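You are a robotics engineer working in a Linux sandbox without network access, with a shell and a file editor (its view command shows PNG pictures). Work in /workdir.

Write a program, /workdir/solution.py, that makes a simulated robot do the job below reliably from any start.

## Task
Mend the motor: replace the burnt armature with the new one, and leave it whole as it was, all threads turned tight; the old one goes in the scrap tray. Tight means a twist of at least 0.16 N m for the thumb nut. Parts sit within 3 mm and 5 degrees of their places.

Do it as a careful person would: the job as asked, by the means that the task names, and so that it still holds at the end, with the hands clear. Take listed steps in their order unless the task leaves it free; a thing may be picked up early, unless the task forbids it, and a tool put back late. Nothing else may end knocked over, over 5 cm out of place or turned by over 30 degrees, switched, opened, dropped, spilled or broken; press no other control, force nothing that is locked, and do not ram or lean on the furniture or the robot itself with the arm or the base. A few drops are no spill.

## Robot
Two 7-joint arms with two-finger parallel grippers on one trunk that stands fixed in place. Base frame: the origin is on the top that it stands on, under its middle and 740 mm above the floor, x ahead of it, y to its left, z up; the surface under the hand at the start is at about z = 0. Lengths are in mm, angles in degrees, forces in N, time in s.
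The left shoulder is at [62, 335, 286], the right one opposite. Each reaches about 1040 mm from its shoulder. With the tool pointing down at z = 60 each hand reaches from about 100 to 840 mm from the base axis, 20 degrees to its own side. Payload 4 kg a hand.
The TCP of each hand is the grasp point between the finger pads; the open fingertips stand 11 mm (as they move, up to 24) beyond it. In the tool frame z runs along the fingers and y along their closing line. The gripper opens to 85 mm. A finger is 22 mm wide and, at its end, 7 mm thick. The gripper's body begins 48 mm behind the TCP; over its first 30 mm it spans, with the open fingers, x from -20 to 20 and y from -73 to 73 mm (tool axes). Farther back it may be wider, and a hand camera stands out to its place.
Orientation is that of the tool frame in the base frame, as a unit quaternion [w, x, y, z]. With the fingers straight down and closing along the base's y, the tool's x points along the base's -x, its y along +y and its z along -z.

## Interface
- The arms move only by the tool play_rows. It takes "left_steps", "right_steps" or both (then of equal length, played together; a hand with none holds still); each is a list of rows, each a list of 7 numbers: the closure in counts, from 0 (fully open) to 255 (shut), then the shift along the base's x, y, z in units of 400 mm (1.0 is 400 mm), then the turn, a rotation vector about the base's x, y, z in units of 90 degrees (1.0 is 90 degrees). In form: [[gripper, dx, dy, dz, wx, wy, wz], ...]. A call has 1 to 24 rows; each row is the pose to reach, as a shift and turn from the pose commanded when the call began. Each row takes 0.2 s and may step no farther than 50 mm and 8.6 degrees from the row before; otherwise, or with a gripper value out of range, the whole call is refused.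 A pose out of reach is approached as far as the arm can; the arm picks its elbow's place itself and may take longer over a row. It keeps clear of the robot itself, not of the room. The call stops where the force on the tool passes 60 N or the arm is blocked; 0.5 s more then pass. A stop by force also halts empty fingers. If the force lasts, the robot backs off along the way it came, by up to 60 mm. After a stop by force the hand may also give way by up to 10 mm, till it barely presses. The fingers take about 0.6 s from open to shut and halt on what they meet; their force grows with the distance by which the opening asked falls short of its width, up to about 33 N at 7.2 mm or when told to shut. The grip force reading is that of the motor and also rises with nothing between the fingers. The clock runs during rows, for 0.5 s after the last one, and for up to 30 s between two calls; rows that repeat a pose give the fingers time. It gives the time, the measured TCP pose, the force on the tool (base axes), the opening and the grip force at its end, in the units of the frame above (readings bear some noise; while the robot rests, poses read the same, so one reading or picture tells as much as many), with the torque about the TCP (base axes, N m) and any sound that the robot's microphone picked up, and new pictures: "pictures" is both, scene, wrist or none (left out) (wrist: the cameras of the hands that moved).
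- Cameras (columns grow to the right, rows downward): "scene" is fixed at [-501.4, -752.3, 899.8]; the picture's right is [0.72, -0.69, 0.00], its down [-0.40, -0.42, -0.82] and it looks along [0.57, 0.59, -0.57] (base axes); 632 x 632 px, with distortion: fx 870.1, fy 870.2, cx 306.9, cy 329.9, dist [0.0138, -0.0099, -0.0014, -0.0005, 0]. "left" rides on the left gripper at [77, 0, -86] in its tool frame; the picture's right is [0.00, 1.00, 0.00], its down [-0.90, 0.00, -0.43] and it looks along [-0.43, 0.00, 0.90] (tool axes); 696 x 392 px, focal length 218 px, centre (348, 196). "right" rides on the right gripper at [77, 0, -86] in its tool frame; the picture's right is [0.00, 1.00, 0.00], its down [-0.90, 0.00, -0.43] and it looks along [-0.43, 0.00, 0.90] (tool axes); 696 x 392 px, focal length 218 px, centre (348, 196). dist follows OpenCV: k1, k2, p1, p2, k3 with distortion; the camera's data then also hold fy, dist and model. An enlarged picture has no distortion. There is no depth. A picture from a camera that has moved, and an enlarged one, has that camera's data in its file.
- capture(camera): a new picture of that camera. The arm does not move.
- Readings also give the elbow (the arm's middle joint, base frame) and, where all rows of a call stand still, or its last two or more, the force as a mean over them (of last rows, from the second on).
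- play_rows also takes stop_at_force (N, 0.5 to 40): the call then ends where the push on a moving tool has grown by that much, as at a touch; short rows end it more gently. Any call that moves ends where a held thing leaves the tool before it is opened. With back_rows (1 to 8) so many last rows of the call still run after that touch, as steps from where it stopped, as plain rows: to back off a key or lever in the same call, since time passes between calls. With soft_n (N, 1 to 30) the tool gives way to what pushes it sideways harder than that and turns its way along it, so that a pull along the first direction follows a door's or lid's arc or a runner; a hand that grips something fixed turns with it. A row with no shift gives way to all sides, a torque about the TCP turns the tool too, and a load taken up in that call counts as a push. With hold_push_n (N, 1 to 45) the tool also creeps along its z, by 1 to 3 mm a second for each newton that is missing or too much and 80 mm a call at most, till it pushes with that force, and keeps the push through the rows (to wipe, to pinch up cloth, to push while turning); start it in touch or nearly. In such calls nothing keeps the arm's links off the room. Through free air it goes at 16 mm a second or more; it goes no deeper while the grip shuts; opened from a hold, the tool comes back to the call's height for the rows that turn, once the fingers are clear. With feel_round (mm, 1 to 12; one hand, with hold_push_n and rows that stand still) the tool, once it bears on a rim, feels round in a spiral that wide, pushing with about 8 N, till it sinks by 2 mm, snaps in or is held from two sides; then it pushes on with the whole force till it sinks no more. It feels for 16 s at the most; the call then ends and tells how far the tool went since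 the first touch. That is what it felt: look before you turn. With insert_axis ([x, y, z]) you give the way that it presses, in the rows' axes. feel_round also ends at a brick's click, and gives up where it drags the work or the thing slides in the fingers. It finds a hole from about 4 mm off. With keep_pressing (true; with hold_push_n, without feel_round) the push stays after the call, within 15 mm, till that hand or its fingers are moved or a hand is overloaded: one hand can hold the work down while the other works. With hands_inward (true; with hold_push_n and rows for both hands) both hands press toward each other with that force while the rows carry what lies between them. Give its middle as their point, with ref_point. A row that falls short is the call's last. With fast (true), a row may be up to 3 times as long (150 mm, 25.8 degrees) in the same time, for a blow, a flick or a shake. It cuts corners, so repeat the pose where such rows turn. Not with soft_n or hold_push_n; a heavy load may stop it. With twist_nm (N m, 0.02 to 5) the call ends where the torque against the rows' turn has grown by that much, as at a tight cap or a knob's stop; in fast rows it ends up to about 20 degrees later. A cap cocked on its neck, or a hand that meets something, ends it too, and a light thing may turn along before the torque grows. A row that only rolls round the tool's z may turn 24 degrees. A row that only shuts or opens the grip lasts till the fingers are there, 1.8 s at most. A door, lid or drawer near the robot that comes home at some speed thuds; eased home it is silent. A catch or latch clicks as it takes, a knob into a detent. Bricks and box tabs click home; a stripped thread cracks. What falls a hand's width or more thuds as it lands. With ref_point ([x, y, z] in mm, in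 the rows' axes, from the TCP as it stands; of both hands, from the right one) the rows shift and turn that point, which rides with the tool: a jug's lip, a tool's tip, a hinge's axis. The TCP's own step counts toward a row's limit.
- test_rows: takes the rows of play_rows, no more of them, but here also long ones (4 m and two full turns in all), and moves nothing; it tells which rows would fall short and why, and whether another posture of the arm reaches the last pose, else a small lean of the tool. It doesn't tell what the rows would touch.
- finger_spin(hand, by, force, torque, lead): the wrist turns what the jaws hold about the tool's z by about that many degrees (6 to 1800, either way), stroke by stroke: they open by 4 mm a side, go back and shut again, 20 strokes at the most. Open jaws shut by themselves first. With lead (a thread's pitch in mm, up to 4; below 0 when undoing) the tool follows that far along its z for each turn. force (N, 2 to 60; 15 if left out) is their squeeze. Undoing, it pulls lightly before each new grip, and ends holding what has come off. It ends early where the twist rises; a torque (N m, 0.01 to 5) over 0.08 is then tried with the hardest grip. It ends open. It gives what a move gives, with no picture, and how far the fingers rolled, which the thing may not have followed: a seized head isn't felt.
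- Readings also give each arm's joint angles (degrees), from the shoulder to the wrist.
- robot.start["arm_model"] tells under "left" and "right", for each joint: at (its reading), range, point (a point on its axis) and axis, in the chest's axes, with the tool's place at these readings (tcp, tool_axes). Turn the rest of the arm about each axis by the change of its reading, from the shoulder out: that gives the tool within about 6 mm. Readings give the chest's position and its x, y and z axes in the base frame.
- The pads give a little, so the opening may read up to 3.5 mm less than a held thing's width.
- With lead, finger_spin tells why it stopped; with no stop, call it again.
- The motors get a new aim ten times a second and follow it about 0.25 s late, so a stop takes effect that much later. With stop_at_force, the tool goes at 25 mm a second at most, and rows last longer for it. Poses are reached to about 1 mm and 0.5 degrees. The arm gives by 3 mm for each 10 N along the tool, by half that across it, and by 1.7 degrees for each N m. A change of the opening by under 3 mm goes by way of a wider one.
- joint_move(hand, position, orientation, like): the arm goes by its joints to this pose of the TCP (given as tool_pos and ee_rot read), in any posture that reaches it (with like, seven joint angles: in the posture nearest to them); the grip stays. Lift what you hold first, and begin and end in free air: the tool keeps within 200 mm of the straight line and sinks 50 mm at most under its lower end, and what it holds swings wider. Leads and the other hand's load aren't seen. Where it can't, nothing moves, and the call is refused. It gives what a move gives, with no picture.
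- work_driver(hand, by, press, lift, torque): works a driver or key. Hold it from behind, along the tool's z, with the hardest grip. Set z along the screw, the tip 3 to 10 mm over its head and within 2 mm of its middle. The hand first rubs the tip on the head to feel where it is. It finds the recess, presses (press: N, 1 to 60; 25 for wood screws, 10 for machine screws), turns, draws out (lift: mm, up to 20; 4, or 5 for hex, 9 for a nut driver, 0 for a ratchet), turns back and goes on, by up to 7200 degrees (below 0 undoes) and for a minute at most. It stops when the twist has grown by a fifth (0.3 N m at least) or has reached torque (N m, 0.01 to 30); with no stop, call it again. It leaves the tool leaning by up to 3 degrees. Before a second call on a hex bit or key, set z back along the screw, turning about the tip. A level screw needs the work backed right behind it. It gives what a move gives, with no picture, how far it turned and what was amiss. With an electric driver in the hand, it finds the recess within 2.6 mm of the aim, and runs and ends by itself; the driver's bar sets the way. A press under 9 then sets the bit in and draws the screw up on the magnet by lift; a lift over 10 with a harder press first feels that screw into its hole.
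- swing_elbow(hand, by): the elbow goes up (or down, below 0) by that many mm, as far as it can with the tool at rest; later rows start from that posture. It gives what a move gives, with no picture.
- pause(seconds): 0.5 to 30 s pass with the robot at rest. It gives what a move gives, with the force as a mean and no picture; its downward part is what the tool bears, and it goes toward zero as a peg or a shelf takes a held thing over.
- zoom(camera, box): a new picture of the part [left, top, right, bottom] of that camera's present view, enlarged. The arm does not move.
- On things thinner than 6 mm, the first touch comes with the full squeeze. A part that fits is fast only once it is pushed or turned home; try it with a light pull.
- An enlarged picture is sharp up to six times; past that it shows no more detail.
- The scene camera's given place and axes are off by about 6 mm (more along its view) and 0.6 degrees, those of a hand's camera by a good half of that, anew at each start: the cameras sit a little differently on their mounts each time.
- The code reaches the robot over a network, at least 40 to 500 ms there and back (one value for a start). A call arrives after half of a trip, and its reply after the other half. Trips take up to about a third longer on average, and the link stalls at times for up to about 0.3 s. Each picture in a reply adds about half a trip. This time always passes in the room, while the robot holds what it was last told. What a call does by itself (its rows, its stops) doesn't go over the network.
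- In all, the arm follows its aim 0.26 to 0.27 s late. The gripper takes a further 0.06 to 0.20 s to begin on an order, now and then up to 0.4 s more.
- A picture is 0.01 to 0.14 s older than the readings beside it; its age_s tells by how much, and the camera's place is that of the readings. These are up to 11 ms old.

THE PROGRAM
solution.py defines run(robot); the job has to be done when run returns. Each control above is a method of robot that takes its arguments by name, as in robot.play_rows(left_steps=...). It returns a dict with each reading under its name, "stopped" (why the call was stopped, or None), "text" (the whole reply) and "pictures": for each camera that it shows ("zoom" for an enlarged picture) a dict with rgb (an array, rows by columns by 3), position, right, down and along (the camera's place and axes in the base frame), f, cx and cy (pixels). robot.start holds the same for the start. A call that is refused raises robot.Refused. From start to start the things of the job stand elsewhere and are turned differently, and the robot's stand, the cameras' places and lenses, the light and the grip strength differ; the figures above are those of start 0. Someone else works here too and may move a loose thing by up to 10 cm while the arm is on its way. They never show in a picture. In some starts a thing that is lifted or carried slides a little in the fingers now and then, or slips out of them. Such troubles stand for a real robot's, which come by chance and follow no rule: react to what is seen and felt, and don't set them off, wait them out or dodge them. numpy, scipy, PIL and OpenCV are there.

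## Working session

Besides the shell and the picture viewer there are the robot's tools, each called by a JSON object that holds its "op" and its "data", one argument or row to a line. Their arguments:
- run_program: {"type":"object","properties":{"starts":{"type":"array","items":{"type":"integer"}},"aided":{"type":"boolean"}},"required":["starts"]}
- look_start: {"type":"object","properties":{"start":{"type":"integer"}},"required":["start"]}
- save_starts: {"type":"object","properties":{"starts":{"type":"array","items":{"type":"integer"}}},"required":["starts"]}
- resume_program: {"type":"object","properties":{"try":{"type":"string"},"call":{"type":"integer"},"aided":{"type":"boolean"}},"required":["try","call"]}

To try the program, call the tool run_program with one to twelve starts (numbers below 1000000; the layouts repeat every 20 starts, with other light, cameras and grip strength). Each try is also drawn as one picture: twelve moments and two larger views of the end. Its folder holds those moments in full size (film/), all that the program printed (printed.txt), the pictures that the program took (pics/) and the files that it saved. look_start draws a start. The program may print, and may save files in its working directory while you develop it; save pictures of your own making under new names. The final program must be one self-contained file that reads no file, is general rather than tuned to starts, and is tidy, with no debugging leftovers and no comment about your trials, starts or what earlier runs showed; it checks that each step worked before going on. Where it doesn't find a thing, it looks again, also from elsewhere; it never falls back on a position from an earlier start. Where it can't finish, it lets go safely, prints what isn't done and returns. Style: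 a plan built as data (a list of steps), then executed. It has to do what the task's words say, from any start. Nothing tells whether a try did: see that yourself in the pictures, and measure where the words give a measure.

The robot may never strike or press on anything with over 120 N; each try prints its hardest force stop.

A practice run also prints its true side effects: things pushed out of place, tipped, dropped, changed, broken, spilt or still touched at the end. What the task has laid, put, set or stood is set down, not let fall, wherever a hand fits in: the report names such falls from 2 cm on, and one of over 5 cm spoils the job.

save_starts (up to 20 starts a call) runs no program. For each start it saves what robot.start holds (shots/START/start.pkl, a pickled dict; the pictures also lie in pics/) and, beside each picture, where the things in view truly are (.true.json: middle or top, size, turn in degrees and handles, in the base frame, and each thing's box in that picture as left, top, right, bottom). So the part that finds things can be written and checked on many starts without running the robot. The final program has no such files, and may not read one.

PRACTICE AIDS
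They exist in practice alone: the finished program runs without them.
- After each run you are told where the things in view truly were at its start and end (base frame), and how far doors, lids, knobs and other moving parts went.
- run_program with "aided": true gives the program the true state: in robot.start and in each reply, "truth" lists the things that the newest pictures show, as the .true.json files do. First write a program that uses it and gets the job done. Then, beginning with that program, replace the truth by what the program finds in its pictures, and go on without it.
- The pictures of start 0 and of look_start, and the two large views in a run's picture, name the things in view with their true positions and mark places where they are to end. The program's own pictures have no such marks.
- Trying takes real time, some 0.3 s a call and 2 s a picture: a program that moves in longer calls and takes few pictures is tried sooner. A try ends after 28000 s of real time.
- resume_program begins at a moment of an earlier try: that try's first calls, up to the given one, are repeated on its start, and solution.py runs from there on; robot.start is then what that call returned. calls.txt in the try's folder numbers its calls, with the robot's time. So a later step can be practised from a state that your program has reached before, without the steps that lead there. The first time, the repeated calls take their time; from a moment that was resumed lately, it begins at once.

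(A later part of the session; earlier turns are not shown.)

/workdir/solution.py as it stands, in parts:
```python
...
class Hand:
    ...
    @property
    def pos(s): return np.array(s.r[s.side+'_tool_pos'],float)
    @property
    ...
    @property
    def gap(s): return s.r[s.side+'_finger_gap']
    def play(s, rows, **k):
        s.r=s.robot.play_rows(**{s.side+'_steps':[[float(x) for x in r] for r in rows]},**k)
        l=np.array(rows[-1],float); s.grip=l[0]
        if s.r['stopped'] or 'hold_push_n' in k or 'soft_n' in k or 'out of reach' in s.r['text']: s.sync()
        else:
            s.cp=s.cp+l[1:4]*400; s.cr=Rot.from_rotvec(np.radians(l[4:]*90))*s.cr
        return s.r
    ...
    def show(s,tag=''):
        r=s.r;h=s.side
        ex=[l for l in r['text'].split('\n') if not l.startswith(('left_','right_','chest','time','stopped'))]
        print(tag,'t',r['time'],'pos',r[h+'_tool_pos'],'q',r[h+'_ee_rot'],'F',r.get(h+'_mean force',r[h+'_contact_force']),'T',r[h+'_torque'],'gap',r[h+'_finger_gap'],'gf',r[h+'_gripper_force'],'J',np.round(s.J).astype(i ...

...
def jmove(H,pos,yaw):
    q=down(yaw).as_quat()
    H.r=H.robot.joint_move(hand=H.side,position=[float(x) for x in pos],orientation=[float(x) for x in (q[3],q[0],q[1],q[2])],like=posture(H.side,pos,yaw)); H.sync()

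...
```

View /tmp/a.png

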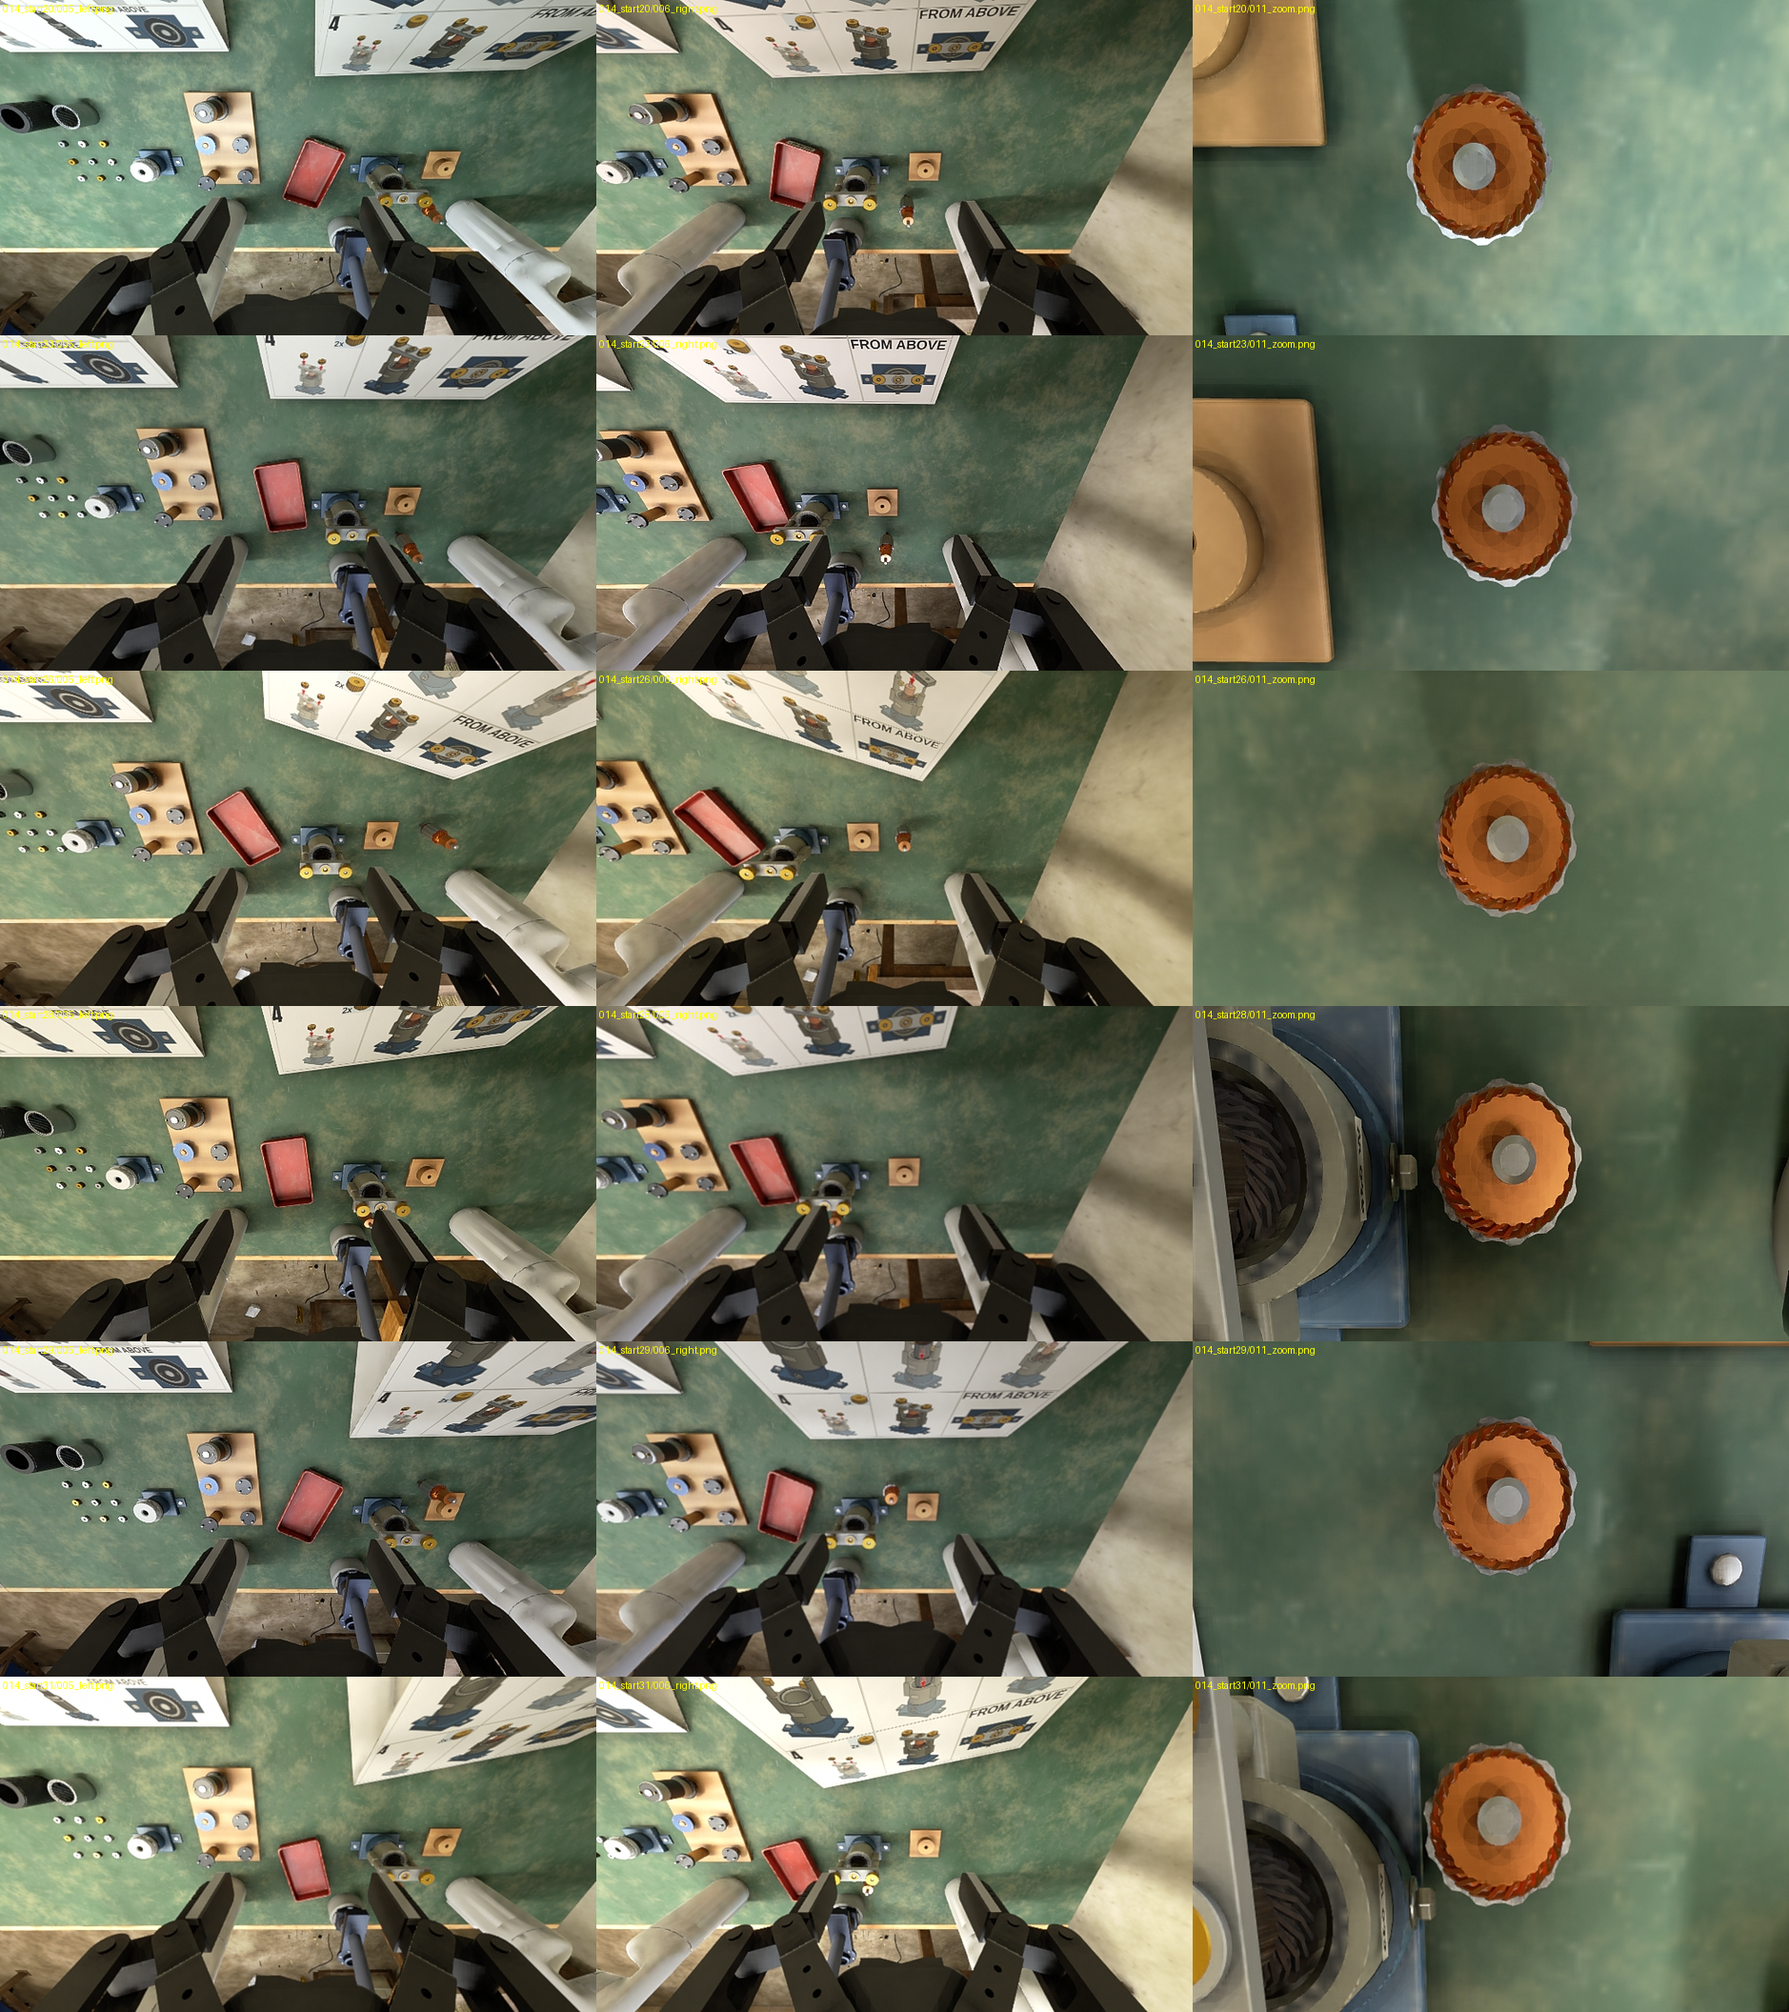

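```bash
cd /workdir
cat > dev/p1_motion.py <<'EOF'
"""Mend the motor: swap the burnt armature for the new one and close the motor up again.

Lengths are in mm, angles in degrees, forces in N, twists in N m, all in the base frame.
"""
from dataclasses import dataclass

import cv2
import numpy as np
from scipy.optimize import least_squares
from scipy.spatial.transform import Rotation

UP = np.array([0.0, 0.0, 1.0])


class Setback(Exception):
    """A step did not work; the step may be begun again."""


def wrap(angle):
    return (angle + 180.0) % 360.0 - 180.0


def bearing(vector):
    return float(np.degrees(np.arctan2(vector[1], vector[0])))


def level(angle):
    """The level unit vector with this bearing."""
    return np.array([np.cos(np.radians(angle)), np.sin(np.radians(angle)), 0.0])


def at_height(point, z):
    return np.array([point[0], point[1], z], float)


def apart(a, b):
    """The level distance between two points."""
    return float(np.hypot(a[0] - b[0], a[1] - b[1]))


def turned(angle):
    return Rotation.from_euler("z", angle, degrees=True)


def tool_turn(heading, lean=0.0):
    """The tool pointing down with its camera toward heading, the fingers leaning that way by lean."""
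    cos, sin = np.cos(np.radians(lean)), np.sin(np.radians(lean))
    x, z = cos * level(heading) + sin * UP, sin * level(heading) - cos * UP
    return Rotation.from_matrix(np.column_stack([x, np.cross(z, x), z]))


# ---------------------------------------------------------------------------------------------
# The arms
# ---------------------------------------------------------------------------------------------

UPPER_ARM, FOREARM, WRIST_TO_TCP = 420.8, 314.3, 309.5
FULL_GAP = 85.0
ROLL_RANGE = 140.0      # how far the last joint is used, either way
ROLL_STEP = 12.0        # per row; the last joint does this alone, faster rolls swing the elbow
HIGH = 380.0            # a TCP height above everything on the bench


class Link:
    """The robot with its newest readings."""

    def __init__(self, robot):
        self.robot = robot
        self.reading = robot.start

    def call(self, control, **arguments):
        reply = getattr(self.robot, control)(**arguments)
        if "left_tool_pos" in reply:
            self.reading = reply
        return reply


class Arm:
    """One arm, moved by absolute poses. aim and aim_turn follow the pose that is commanded."""

    def __init__(self, link, side):
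        self.link, self.side = link, side
        self.sign = 1.0 if side == "right" else -1.0
        points = np.array(link.robot.start["arm_model"][side]["point"], float)
        self.shoulder = at_height(points[0], points[1][2]) + link.reading["chest position"]
        self.opening = self.gap
        self.aim, self.aim_turn = self.pos, self.turn
        self.mount_error = np.zeros(6)

    def read(self, name):
        return np.array(self.link.reading[f"{self.side}_{name}"], float)

    @property
    def pos(self):
        return self.read("tool_pos")

    @property
    def turn(self):
        return Rotation.from_quat(self.read("ee_rot")[[1, 2, 3, 0]])

    @property
    def gap(self):
        return float(self.read("finger_gap"))

    @property
    def force(self):
        mean = f"{self.side}_mean force" in self.link.reading
        return self.read("mean force" if mean else "contact_force")

    @property
    def heading(self):
        return bearing(self.aim_turn.apply([0, 1, 0])) + 90.0

    def azimuth(self, point):
        return bearing(np.subtract(point[:2], self.shoulder[:2]))

    def roll(self, point, heading):
        """About how far the last joint is from its middle in this pose."""
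        return wrap(heading - self.azimuth(point))

    def wrist(self, point, heading, lean):
        return point - tool_turn(heading, lean).apply([0, 0, WRIST_TO_TCP])

    def reaches(self, point, heading, lean=0.0):
        wrist = self.wrist(point, heading, lean)
        return (268 < np.linalg.norm(wrist - self.shoulder) < 712 and apart(wrist, self.shoulder) > 190
                and abs(self.roll(wrist, heading)) <= ROLL_RANGE)

    def play(self, poses, **options):
        """Plays (opening, position, turn) rows. Returns why they were stopped, or None."""
        for first in range(0, len(poses), 24):
            part = poses[first:first + 24]
            rows = [[float(np.clip(255 * (1 - opening / FULL_GAP), 0, 255)),
                     *((point - self.aim) / 400).tolist(),
                     *((turn * self.aim_turn.inv()).as_rotvec(degrees=True) / 90).tolist()]
                    for opening, point, turn in part]
            reply = self.link.call("play_rows", **{f"{self.side}_steps": rows}, **options)
            self.opening, end, end_turn = part[-1]
            stopped = reply["stopped"]
            fell_short = "out of reach" in reply["text"] and np.linalg.norm(self.pos - end) > 3
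            if stopped and "on the row's line" in stopped:
                way = (end - self.aim) / max(np.linalg.norm(end - self.aim), 1e-9)
                self.aim = self.aim + way * (way @ (self.pos - self.aim))
                if (end_turn * self.aim_turn.inv()).magnitude() > 1e-3:
                    self.aim_turn = self.turn
            elif stopped or fell_short or "hold_push_n" in options:
                self.aim, self.aim_turn = self.pos, self.turn
            else:
                self.aim, self.aim_turn = end, end_turn
            if fell_short and not stopped:
                raise Setback(f"the {self.side} arm fell short of its aim")
            if stopped:
                return stopped
        return None

    def line(self, point, step=25.0, turn=None, **options):
        """A straight move, in rows of at most step."""
        point, start, start_turn = np.asarray(point, float), self.aim, self.aim_turn
        swing = np.zeros(3) if turn is None else (turn * start_turn.inv()).as_rotvec()
        count = max(np.linalg.norm(point - start) / step, np.degrees(np.linalg.norm(swing)) / 6, 1)
        shares = np.linspace(0, 1, int(np.ceil(count)) + 1)[1:]
        return self.play([(self.opening, start + (point - start) * share,
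                           Rotation.from_rotvec(swing * share) * start_turn) for share in shares], **options)

    def go(self, point, step=25.0, turn=None):
        """A straight move through free air."""
        if self.line(point, step, turn):
            raise Setback(f"the {self.side} hand met something on its way")

    def feel(self, z, force, step=1.5):
        """Goes straight up or down to z, or till it touches something. Tells whether it did."""
        return bool(self.line(at_height(self.aim, z), step, stop_at_force=force))

    def rise(self, z, step=25.0):
        if self.aim[2] < z:
            self.go(at_height(self.aim, z), step)

    def travel(self, point, heading, lean=0.0, step=40.0):
        """Swings round the shoulder to a pose, with a soft start and end."""
        def polar(where, way, tilt):
            return np.array([self.azimuth(where), apart(where, self.shoulder), where[2], self.roll(where, way), tilt])

        def pose(values):
            azimuth, radius, z, roll, tilt = values
            return self.opening, at_height(self.shoulder + radius * level(azimuth), z), tool_turn(azimuth + roll, tilt)

        tilt_now = np.degrees(np.arcsin(self.aim_turn.apply([1, 0, 0])[2]))
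        start, end = polar(self.aim, self.heading, tilt_now), polar(point, heading, lean)
        change = end - start
        length = np.linalg.norm([np.radians(change[0]) * max(start[1], end[1]), change[1], change[2]])
        angle = np.hypot(change[0] + change[3], change[4])
        count = int(np.ceil(1.3 * max(length / step, angle / 7.5, 1)))
        speeds = np.minimum(1, np.minimum(np.arange(count) + 0.5, count - 0.5 - np.arange(count)) / (0.2 * count))
        poses = [pose(start + change * share) for share in np.cumsum(speeds) / speeds.sum()]
        if self.play(poses):
            raise Setback(f"the {self.side} hand met something on its way")
        self.trim()

    def trim(self):
        """The joints stick a little, so no one reading gives the commanded pose: leans toward each."""
        self.aim = self.aim + 0.35 * (self.pos - self.aim)
        self.aim_turn = Rotation.from_rotvec(0.35 * (self.turn * self.aim_turn.inv()).as_rotvec()) * self.aim_turn

    def grip(self, opening):
        self.play([(opening, self.aim, self.aim_turn)])

    def unwind(self, point, heading):
        """Goes by the joints to a high pose, with the elbow straight up."""
        self.rise(HIGH, 40)
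        radius, height = apart(point, self.shoulder), point[2] + WRIST_TO_TCP - self.shoulder[2]
        elbow = np.arccos(np.clip((radius ** 2 + height ** 2 - UPPER_ARM ** 2 - FOREARM ** 2)
                                  / (2 * UPPER_ARM * FOREARM), -1, 1))
        pitch = np.arctan2(radius, height) - np.arctan2(FOREARM * np.sin(elbow), UPPER_ARM + FOREARM * np.cos(elbow))
        pitch, elbow = np.degrees([pitch, elbow])
        like = [self.sign * self.azimuth(point), pitch, 0, elbow, 0, 180 - pitch - elbow,
                self.sign * self.roll(point, heading)]
        self.link.call("joint_move", hand=self.side, position=[float(v) for v in point],
                       orientation=tool_turn(heading).as_quat()[[3, 0, 1, 2]].tolist(),
                       like=[float(v) for v in like])
        self.aim, self.aim_turn = self.pos, self.turn

    def park(self):
        azimuth = -10.0 * self.sign
        point = at_height(self.shoulder + 410 * level(azimuth), HIGH)
        if np.linalg.norm(self.pos - point) > 10:
            self.unwind(point, azimuth)

EOF
cat dev/p1_motion.py > solution.py; cat >> solution.py <<'EOF'
import pickle
def run(robot):
    link=Link(robot); R=Arm(link,'right'); L=Arm(link,'left')
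    L.park(); R.park()
    for y in (-90,110):
        R.travel([215,y,340],0); r=link.call('capture',camera='right')
    pickle.dump(r['truth'],open('truth.pkl','wb'))
    M=np.array([t for t in r['truth'] if t['name']=='end bracket'][0]['centre'])
    log=[]
    for A in (R,L):
        if A is L: R.park()
        az=A.azimuth(M)
        A.travel(at_height(M,300),az-110)
        for roll,z,back in ((-110,185,0),(-35,200,70),(40,185,0),(110,230,40)):
            h=az+roll
            A.travel(at_height(M-back*level(h),z),h)
            cam=A.pos+A.turn.apply([77,0,-86]); ax=A.turn.apply([[0,1,0],[-0.903,0,-0.43],[-0.43,0,0.903]])
            P=np.array([M+[dx,dy,12] for dx in(-25,25) for dy in (-58,58)])-cam
            uv=218.3*(P@ax.T)[:,:2]/(P@ax.T)[:,2:]+[348,196]
            link.call('zoom',camera=A.side,box=[*map(int,uv.min(0).clip(0)),*map(int,uv.max(0))])
            log.append((A.side,A.pos,A.aim,A.turn.as_quat(),A.read('joint angles'),link.reading['time']))
    pickle.dump(log,open('log.pkl','wb'))
EOF
```

```text
(no output)
```

{"op": "run_program", "data": {
  "starts": [32,33,34,35,36,37,38,46],
  "aided": true
}}

```text
start 32: the program ran to its end; ended at 78 s after 28 calls; force stops 0; side effects: none; picture: runs/015_start32/film.png
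truly, at the start (base frame, mm): new armature middle [265.0, -119.0, 59.0], turned -79.0 degrees; end bracket middle [200.0, -60.0, 129.0], turned -90.0 degrees; thumb nut middle [200.0, -24.0, 139.0], turned -90.0 degrees; thumb nut middle [200.0, -96.0, 139.0], turned -90.0 degrees; burnt armature middle [200.0, -60.0, 75.0], turned -90.0 degrees; scrap tray top [177.0, 126.0, 4.0], turned -108.0 degrees; drill motor middle [350.0, 305.0, 53.0], turned 90.0 degrees; motor leaflet middle [562.0, -132.0, 133.0], turned -95.0 degrees; planet carrier middle [270.0, 265.0, 28.0], turned 140.0 degrees; scrap tray middle [177.0, 126.0, 14.0], turned -108.0 degrees; wooden armature block middle [210.0, -215.0, 14.0], turned -90.0 degrees; planet carrier middle [190.0, 265.0, 28.0], turned 115.0 degrees; wooden parts board middle [270.0, 305.0, 28.0], turned -90.0 degrees; thrust washer middle [270.0, 345.0, 27.0], turned 90.0 degrees; output spindle middle [190.0, 345.0, 43.0], turned 90.0 degrees
truly, at the end (base frame, mm): new armature middle [265.0, -119.0, 59.0], turned -79.0 degrees; end bracket middle [200.0, -60.0, 129.0], turned -90.0 degrees; thumb nut middle [200.0, -24.0, 139.0], turned -90.0 degrees; thumb nut middle [200.0, -96.0, 139.0], turned -90.0 degrees; burnt armature middle [200.0, -60.0, 75.0], turned -90.0 degrees; scrap tray top [177.0, 126.0, 4.0], turned -108.0 degrees; wooden armature block middle [210.0, -215.0, 14.0], turned -90.0 degrees; scrap tray middle [177.0, 126.0, 14.0], turned -108.0 degrees; planet carrier middle [190.0, 265.0, 28.0], turned 115.0 degrees; motor leaflet middle [562.0, -132.0, 133.0], turned -95.0 degrees; planet carrier middle [270.0, 265.0, 28.0], turned 140.0 degrees

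start 33: the program ran to its end; ended at 68 s after 29 calls; force stops 0; side effects: none; picture: runs/015_start33/film.png
truly, at the start (base frame, mm): new armature middle [131.0, -37.0, 59.0], turned 41.0 degrees; end bracket middle [200.0, -60.0, 129.0], turned -90.0 degrees; thumb nut middle [200.0, -24.0, 139.0], turned -90.0 degrees; thumb nut middle [200.0, -96.0, 139.0], turned -90.0 degrees; burnt armature middle [200.0, -60.0, 75.0], turned -90.0 degrees; scrap tray top [280.0, 86.0, 4.0], turned -97.0 degrees; motor leaflet middle [565.0, 25.0, 133.0], turned -92.0 degrees; wooden armature block middle [210.0, -215.0, 14.0], turned -90.0 degrees; scrap tray middle [280.0, 86.0, 14.0], turned -97.0 degrees; drill motor middle [350.0, 305.0, 53.0], turned 90.0 degrees; planet carrier middle [270.0, 265.0, 28.0], turned 140.0 degrees
truly, at the end (base frame, mm): new armature middle [131.0, -37.0, 59.0], turned 41.0 degrees; end bracket middle [200.0, -60.0, 129.0], turned -90.0 degrees; thumb nut middle [200.0, -24.0, 139.0], turned -90.0 degrees; thumb nut middle [200.0, -96.0, 139.0], turned -90.0 degrees; burnt armature middle [200.0, -60.0, 75.0], turned -90.0 degrees; scrap tray top [280.0, 86.0, 4.0], turned -97.0 degrees; wooden armature block middle [210.0, -215.0, 14.0], turned -90.0 degrees; scrap tray middle [280.0, 86.0, 14.0], turned -97.0 degrees; planet carrier middle [190.0, 265.0, 28.0], turned 115.0 degrees; planet carrier middle [270.0, 265.0, 28.0], turned 140.0 degrees; motor leaflet middle [565.0, 25.0, 133.0], turned -92.0 degrees

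start 34: the program ran to its end; ended at 65 s after 29 calls; force stops 0; side effects: none; picture: runs/015_start34/film.png
truly, at the start (base frame, mm): new armature middle [294.0, 8.0, 59.0], turned -31.0 degrees; end bracket middle [200.0, -10.0, 129.0], turned -90.0 degrees; thumb nut middle [200.0, 26.0, 139.0], turned -90.0 degrees; thumb nut middle [200.0, -46.0, 139.0], turned -90.0 degrees; burnt armature middle [200.0, -10.0, 75.0], turned -90.0 degrees; scrap tray top [199.0, 126.0, 4.0], turned -73.0 degrees; motor leaflet middle [501.0, -73.0, 133.0], turned -72.0 degrees; drill motor middle [350.0, 355.0, 53.0], turned 90.0 degrees; wooden armature block middle [210.0, -165.0, 14.0], turned -90.0 degrees; planet carrier middle [270.0, 315.0, 28.0], turned 140.0 degrees; scrap tray middle [199.0, 126.0, 14.0], turned -73.0 degrees; wooden parts board middle [270.0, 355.0, 28.0], turned -90.0 degrees; thrust washer middle [270.0, 395.0, 27.0], turned 90.0 degrees; planet carrier middle [190.0, 315.0, 28.0], turned 115.0 degrees
truly, at the end (base frame, mm): new armature middle [294.0, 8.0, 59.0], turned -31.0 degrees; end bracket middle [200.0, -10.0, 129.0], turned -90.0 degrees; thumb nut middle [200.0, 26.0, 139.0], turned -90.0 degrees; thumb nut middle [200.0, -46.0, 139.0], turned -90.0 degrees; burnt armature middle [200.0, -10.0, 75.0], turned -90.0 degrees; scrap tray top [199.0, 126.0, 4.0], turned -73.0 degrees; wooden armature block middle [210.0, -165.0, 14.0], turned -90.0 degrees; scrap tray middle [199.0, 126.0, 14.0], turned -73.0 degrees; motor leaflet middle [501.0, -73.0, 133.0], turned -72.0 degrees; planet carrier middle [190.0, 315.0, 28.0], turned 115.0 degrees; planet carrier middle [270.0, 315.0, 28.0], turned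 140.0 degrees

start 35: the program ran to its end; ended at 71 s after 29 calls; force stops 0; side effects: none; picture: runs/015_start35/film.png
truly, at the start (base frame, mm): new armature middle [307.0, -123.0, 59.0], turned -29.0 degrees; end bracket middle [200.0, 40.0, 129.0], turned -90.0 degrees; thumb nut middle [200.0, 76.0, 139.0], turned -90.0 degrees; thumb nut middle [200.0, 4.0, 139.0], turned -90.0 degrees; burnt armature middle [200.0, 40.0, 75.0], turned -90.0 degrees; scrap tray top [349.0, 30.0, 4.0], turned -168.0 degrees; motor leaflet middle [554.0, -65.0, 133.0], turned -92.0 degrees; scrap tray middle [349.0, 30.0, 14.0], turned -168.0 degrees; drill motor middle [350.0, 405.0, 53.0], turned 90.0 degrees; planet carrier middle [270.0, 365.0, 28.0], turned 140.0 degrees; wooden armature block middle [210.0, -115.0, 14.0], turned -90.0 degrees; wooden parts board middle [270.0, 405.0, 28.0], turned -90.0 degrees; planet carrier middle [190.0, 365.0, 28.0], turned 115.0 degrees; thrust washer middle [270.0, 445.0, 27.0], turned 90.0 degrees; output spindle middle [190.0, 445.0, 43.0], turned 90.0 degrees
truly, at the end (base frame, mm): new armature middle [307.0, -123.0, 59.0], turned -29.0 degrees; end bracket middle [200.0, 40.0, 129.0], turned -90.0 degrees; thumb nut middle [200.0, 76.0, 139.0], turned -90.0 degrees; thumb nut middle [200.0, 4.0, 139.0], turned -90.0 degrees; burnt armature middle [200.0, 40.0, 75.0], turned -90.0 degrees; scrap tray top [349.0, 30.0, 4.0], turned -168.0 degrees; wooden armature block middle [210.0, -115.0, 14.0], turned -90.0 degrees; scrap tray middle [349.0, 30.0, 14.0], turned -168.0 degrees; motor leaflet middle [554.0, -65.0, 133.0], turned -92.0 degrees; planet carrier middle [190.0, 365.0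, 28.0], turned 115.0 degrees; planet carrier middle [270.0, 365.0, 28.0], turned 140.0 degrees

start 36: the program ran to its end; ended at 75 s after 28 calls; force stops 0; side effects: none; picture: runs/015_start36/film.png
truly, at the start (base frame, mm): new armature middle [102.0, -130.0, 59.0], turned 29.0 degrees; end bracket middle [200.0, -60.0, 129.0], turned -90.0 degrees; thumb nut middle [200.0, -24.0, 139.0], turned -90.0 degrees; thumb nut middle [200.0, -96.0, 139.0], turned -90.0 degrees; burnt armature middle [200.0, -60.0, 75.0], turned -90.0 degrees; scrap tray top [151.0, 119.0, 4.0], turned -113.0 degrees; motor leaflet middle [537.0, -111.0, 133.0], turned -79.0 degrees; wooden armature block middle [210.0, -215.0, 14.0], turned -90.0 degrees; drill motor middle [350.0, 305.0, 53.0], turned 90.0 degrees
truly, at the end (base frame, mm): new armature middle [102.0, -130.0, 59.0], turned 29.0 degrees; end bracket middle [200.0, -60.0, 129.0], turned -90.0 degrees; thumb nut middle [200.0, -24.0, 139.0], turned -90.0 degrees; thumb nut middle [200.0, -96.0, 139.0], turned -90.0 degrees; burnt armature middle [200.0, -60.0, 75.0], turned -90.0 degrees; scrap tray top [151.0, 119.0, 4.0], turned -113.0 degrees; wooden armature block middle [210.0, -215.0, 14.0], turned -90.0 degrees; scrap tray middle [151.0, 119.0, 14.0], turned -113.0 degrees; motor leaflet middle [537.0, -111.0, 133.0], turned -79.0 degrees; planet carrier middle [190.0, 265.0, 28.0], turned 115.0 degrees; planet carrier middle [270.0, 265.0, 28.0], turned 140.0 degrees

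start 37: the program ran to its end; ended at 69 s after 29 calls; force stops 0; side effects: none; picture: runs/015_start37/film.png
truly, at the start (base frame, mm): new armature middle [121.0, -12.0, 59.0], turned 2.0 degrees; end bracket middle [200.0, 40.0, 129.0], turned -90.0 degrees; thumb nut middle [200.0, 76.0, 139.0], turned -90.0 degrees; thumb nut middle [200.0, 4.0, 139.0], turned -90.0 degrees; burnt armature middle [200.0, 40.0, 75.0], turned -90.0 degrees; scrap tray top [189.0, 229.0, 4.0], turned -95.0 degrees; drill motor middle [350.0, 405.0, 53.0], turned 90.0 degrees; motor leaflet middle [507.0, 71.0, 133.0], turned -74.0 degrees; gearbox leaflet middle [548.0, 580.0, 133.0], turned -90.0 degrees; thrust washer middle [270.0, 445.0, 27.0], turned 90.0 degrees; planet carrier middle [270.0, 365.0, 28.0], turned 140.0 degrees; wooden parts board middle [270.0, 405.0, 28.0], turned -90.0 degrees; wooden armature block middle [210.0, -115.0, 14.0], turned -90.0 degrees; output spindle middle [190.0, 445.0, 43.0], turned 90.0 degrees; planet carrier middle [190.0, 365.0, 28.0], turned 115.0 degrees; ring gear middle [335.0, 705.0, 22.0], turned 90.0 degrees
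truly, at the end (base frame, mm): new armature middle [121.0, -12.0, 59.0], turned 2.0 degrees; end bracket middle [200.0, 40.0, 129.0], turned -90.0 degrees; thumb nut middle [200.0, 76.0, 139.0], turned -90.0 degrees; thumb nut middle [200.0, 4.0, 139.0], turned -90.0 degrees; burnt armature middle [200.0, 40.0, 75.0], turned -90.0 degrees; scrap tray top [189.0, 229.0, 4.0], turned -95.0 degrees; wooden armature block middle [210.0, -115.0, 14.0], turned -90.0 degrees; scrap tray middle [189.0, 229.0, 14.0], turned -95.0 degrees; motor leaflet middle [507.0, 71.0, 133.0], turned -74.0 degrees; planet carrier middle [190.0, 365.0, 28.0], turned 115.0 degrees; planet carrier middle [270.0, 365.0, 28.0], turned 140.0 degrees

start 38: the program ran to its end; ended at 73 s after 28 calls; force stops 0; side effects: none; picture: runs/015_start38/film.png
truly, at the start (base frame, mm): new armature middle [291.0, -125.0, 59.0], turned -44.0 degrees; end bracket middle [200.0, -60.0, 129.0], turned -90.0 degrees; thumb nut middle [200.0, -24.0, 139.0], turned -90.0 degrees; thumb nut middle [200.0, -96.0, 139.0], turned -90.0 degrees; burnt armature middle [200.0, -60.0, 75.0], turned -90.0 degrees; scrap tray top [208.0, 78.0, 4.0], turned -86.0 degrees; motor leaflet middle [469.0, -36.0, 133.0], turned -86.0 degrees; drill motor middle [350.0, 305.0, 53.0], turned 90.0 degrees; wooden armature block middle [210.0, -215.0, 14.0], turned -90.0 degrees; planet carrier middle [270.0, 265.0, 28.0], turned 140.0 degrees; scrap tray middle [208.0, 78.0, 14.0], turned -86.0 degrees
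truly, at the end (base frame, mm): new armature middle [291.0, -125.0, 59.0], turned -44.0 degrees; end bracket middle [200.0, -60.0, 129.0], turned -90.0 degrees; thumb nut middle [200.0, -24.0, 139.0], turned -90.0 degrees; thumb nut middle [200.0, -96.0, 139.0], turned -90.0 degrees; burnt armature middle [200.0, -60.0, 75.0], turned -90.0 degrees; scrap tray top [208.0, 78.0, 4.0], turned -86.0 degrees; wooden armature block middle [210.0, -215.0, 14.0], turned -90.0 degrees; scrap tray middle [208.0, 78.0, 14.0], turned -86.0 degrees; motor leaflet middle [469.0, -36.0, 133.0], turned -86.0 degrees; planet carrier middle [190.0, 265.0, 28.0], turned 115.0 degrees; planet carrier middle [270.0, 265.0, 28.0], turned 140.0 degrees

start 46: the program ran to its end; ended at 67 s after 29 calls; force stops 0; side effects: none; picture: runs/015_start46/film.png
truly, at the start (base frame, mm): new armature middle [237.0, -160.0, 59.0], turned 71.0 degrees; end bracket middle [200.0, 90.0, 129.0], turned -90.0 degrees; thumb nut middle [200.0, 126.0, 139.0], turned -90.0 degrees; thumb nut middle [200.0, 54.0, 139.0], turned -90.0 degrees; burnt armature middle [200.0, 90.0, 75.0], turned -90.0 degrees; scrap tray top [230.0, 264.0, 4.0], turned -61.0 degrees; motor leaflet middle [495.0, -24.0, 133.0], turned -106.0 degrees; drill motor middle [350.0, 455.0, 53.0], turned 90.0 degrees; gearbox leaflet middle [549.0, 630.0, 133.0], turned -90.0 degrees; planet carrier middle [270.0, 415.0, 28.0], turned 140.0 degrees; wooden armature block middle [210.0, -65.0, 14.0], turned -90.0 degrees; thrust washer middle [270.0, 495.0, 27.0], turned 90.0 degrees; wooden parts board middle [270.0, 455.0, 28.0], turned -90.0 degrees; output spindle middle [190.0, 495.0,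 43.0], turned 90.0 degrees; planet carrier middle [190.0, 415.0, 28.0], turned 115.0 degrees; scrap tray middle [230.0, 264.0, 14.0], turned -61.0 degrees
truly, at the end (base frame, mm): new armature middle [237.0, -160.0, 59.0], turned 71.0 degrees; end bracket middle [200.0, 90.0, 129.0], turned -90.0 degrees; thumb nut middle [200.0, 126.0, 139.0], turned -90.0 degrees; thumb nut middle [200.0, 54.0, 139.0], turned -90.0 degrees; burnt armature middle [200.0, 90.0, 75.0], turned -90.0 degrees; scrap tray top [230.0, 264.0, 4.0], turned -61.0 degrees; wooden armature block middle [210.0, -65.0, 14.0], turned -90.0 degrees; scrap tray middle [230.0, 264.0, 14.0], turned -61.0 degrees; motor leaflet middle [495.0, -24.0, 133.0], turned -106.0 degrees; planet carrier middle [190.0, 415.0, 28.0], turned 115.0 degrees; planet carrier middle [270.0, 415.0, 28.0], turned 140.0 degrees
```

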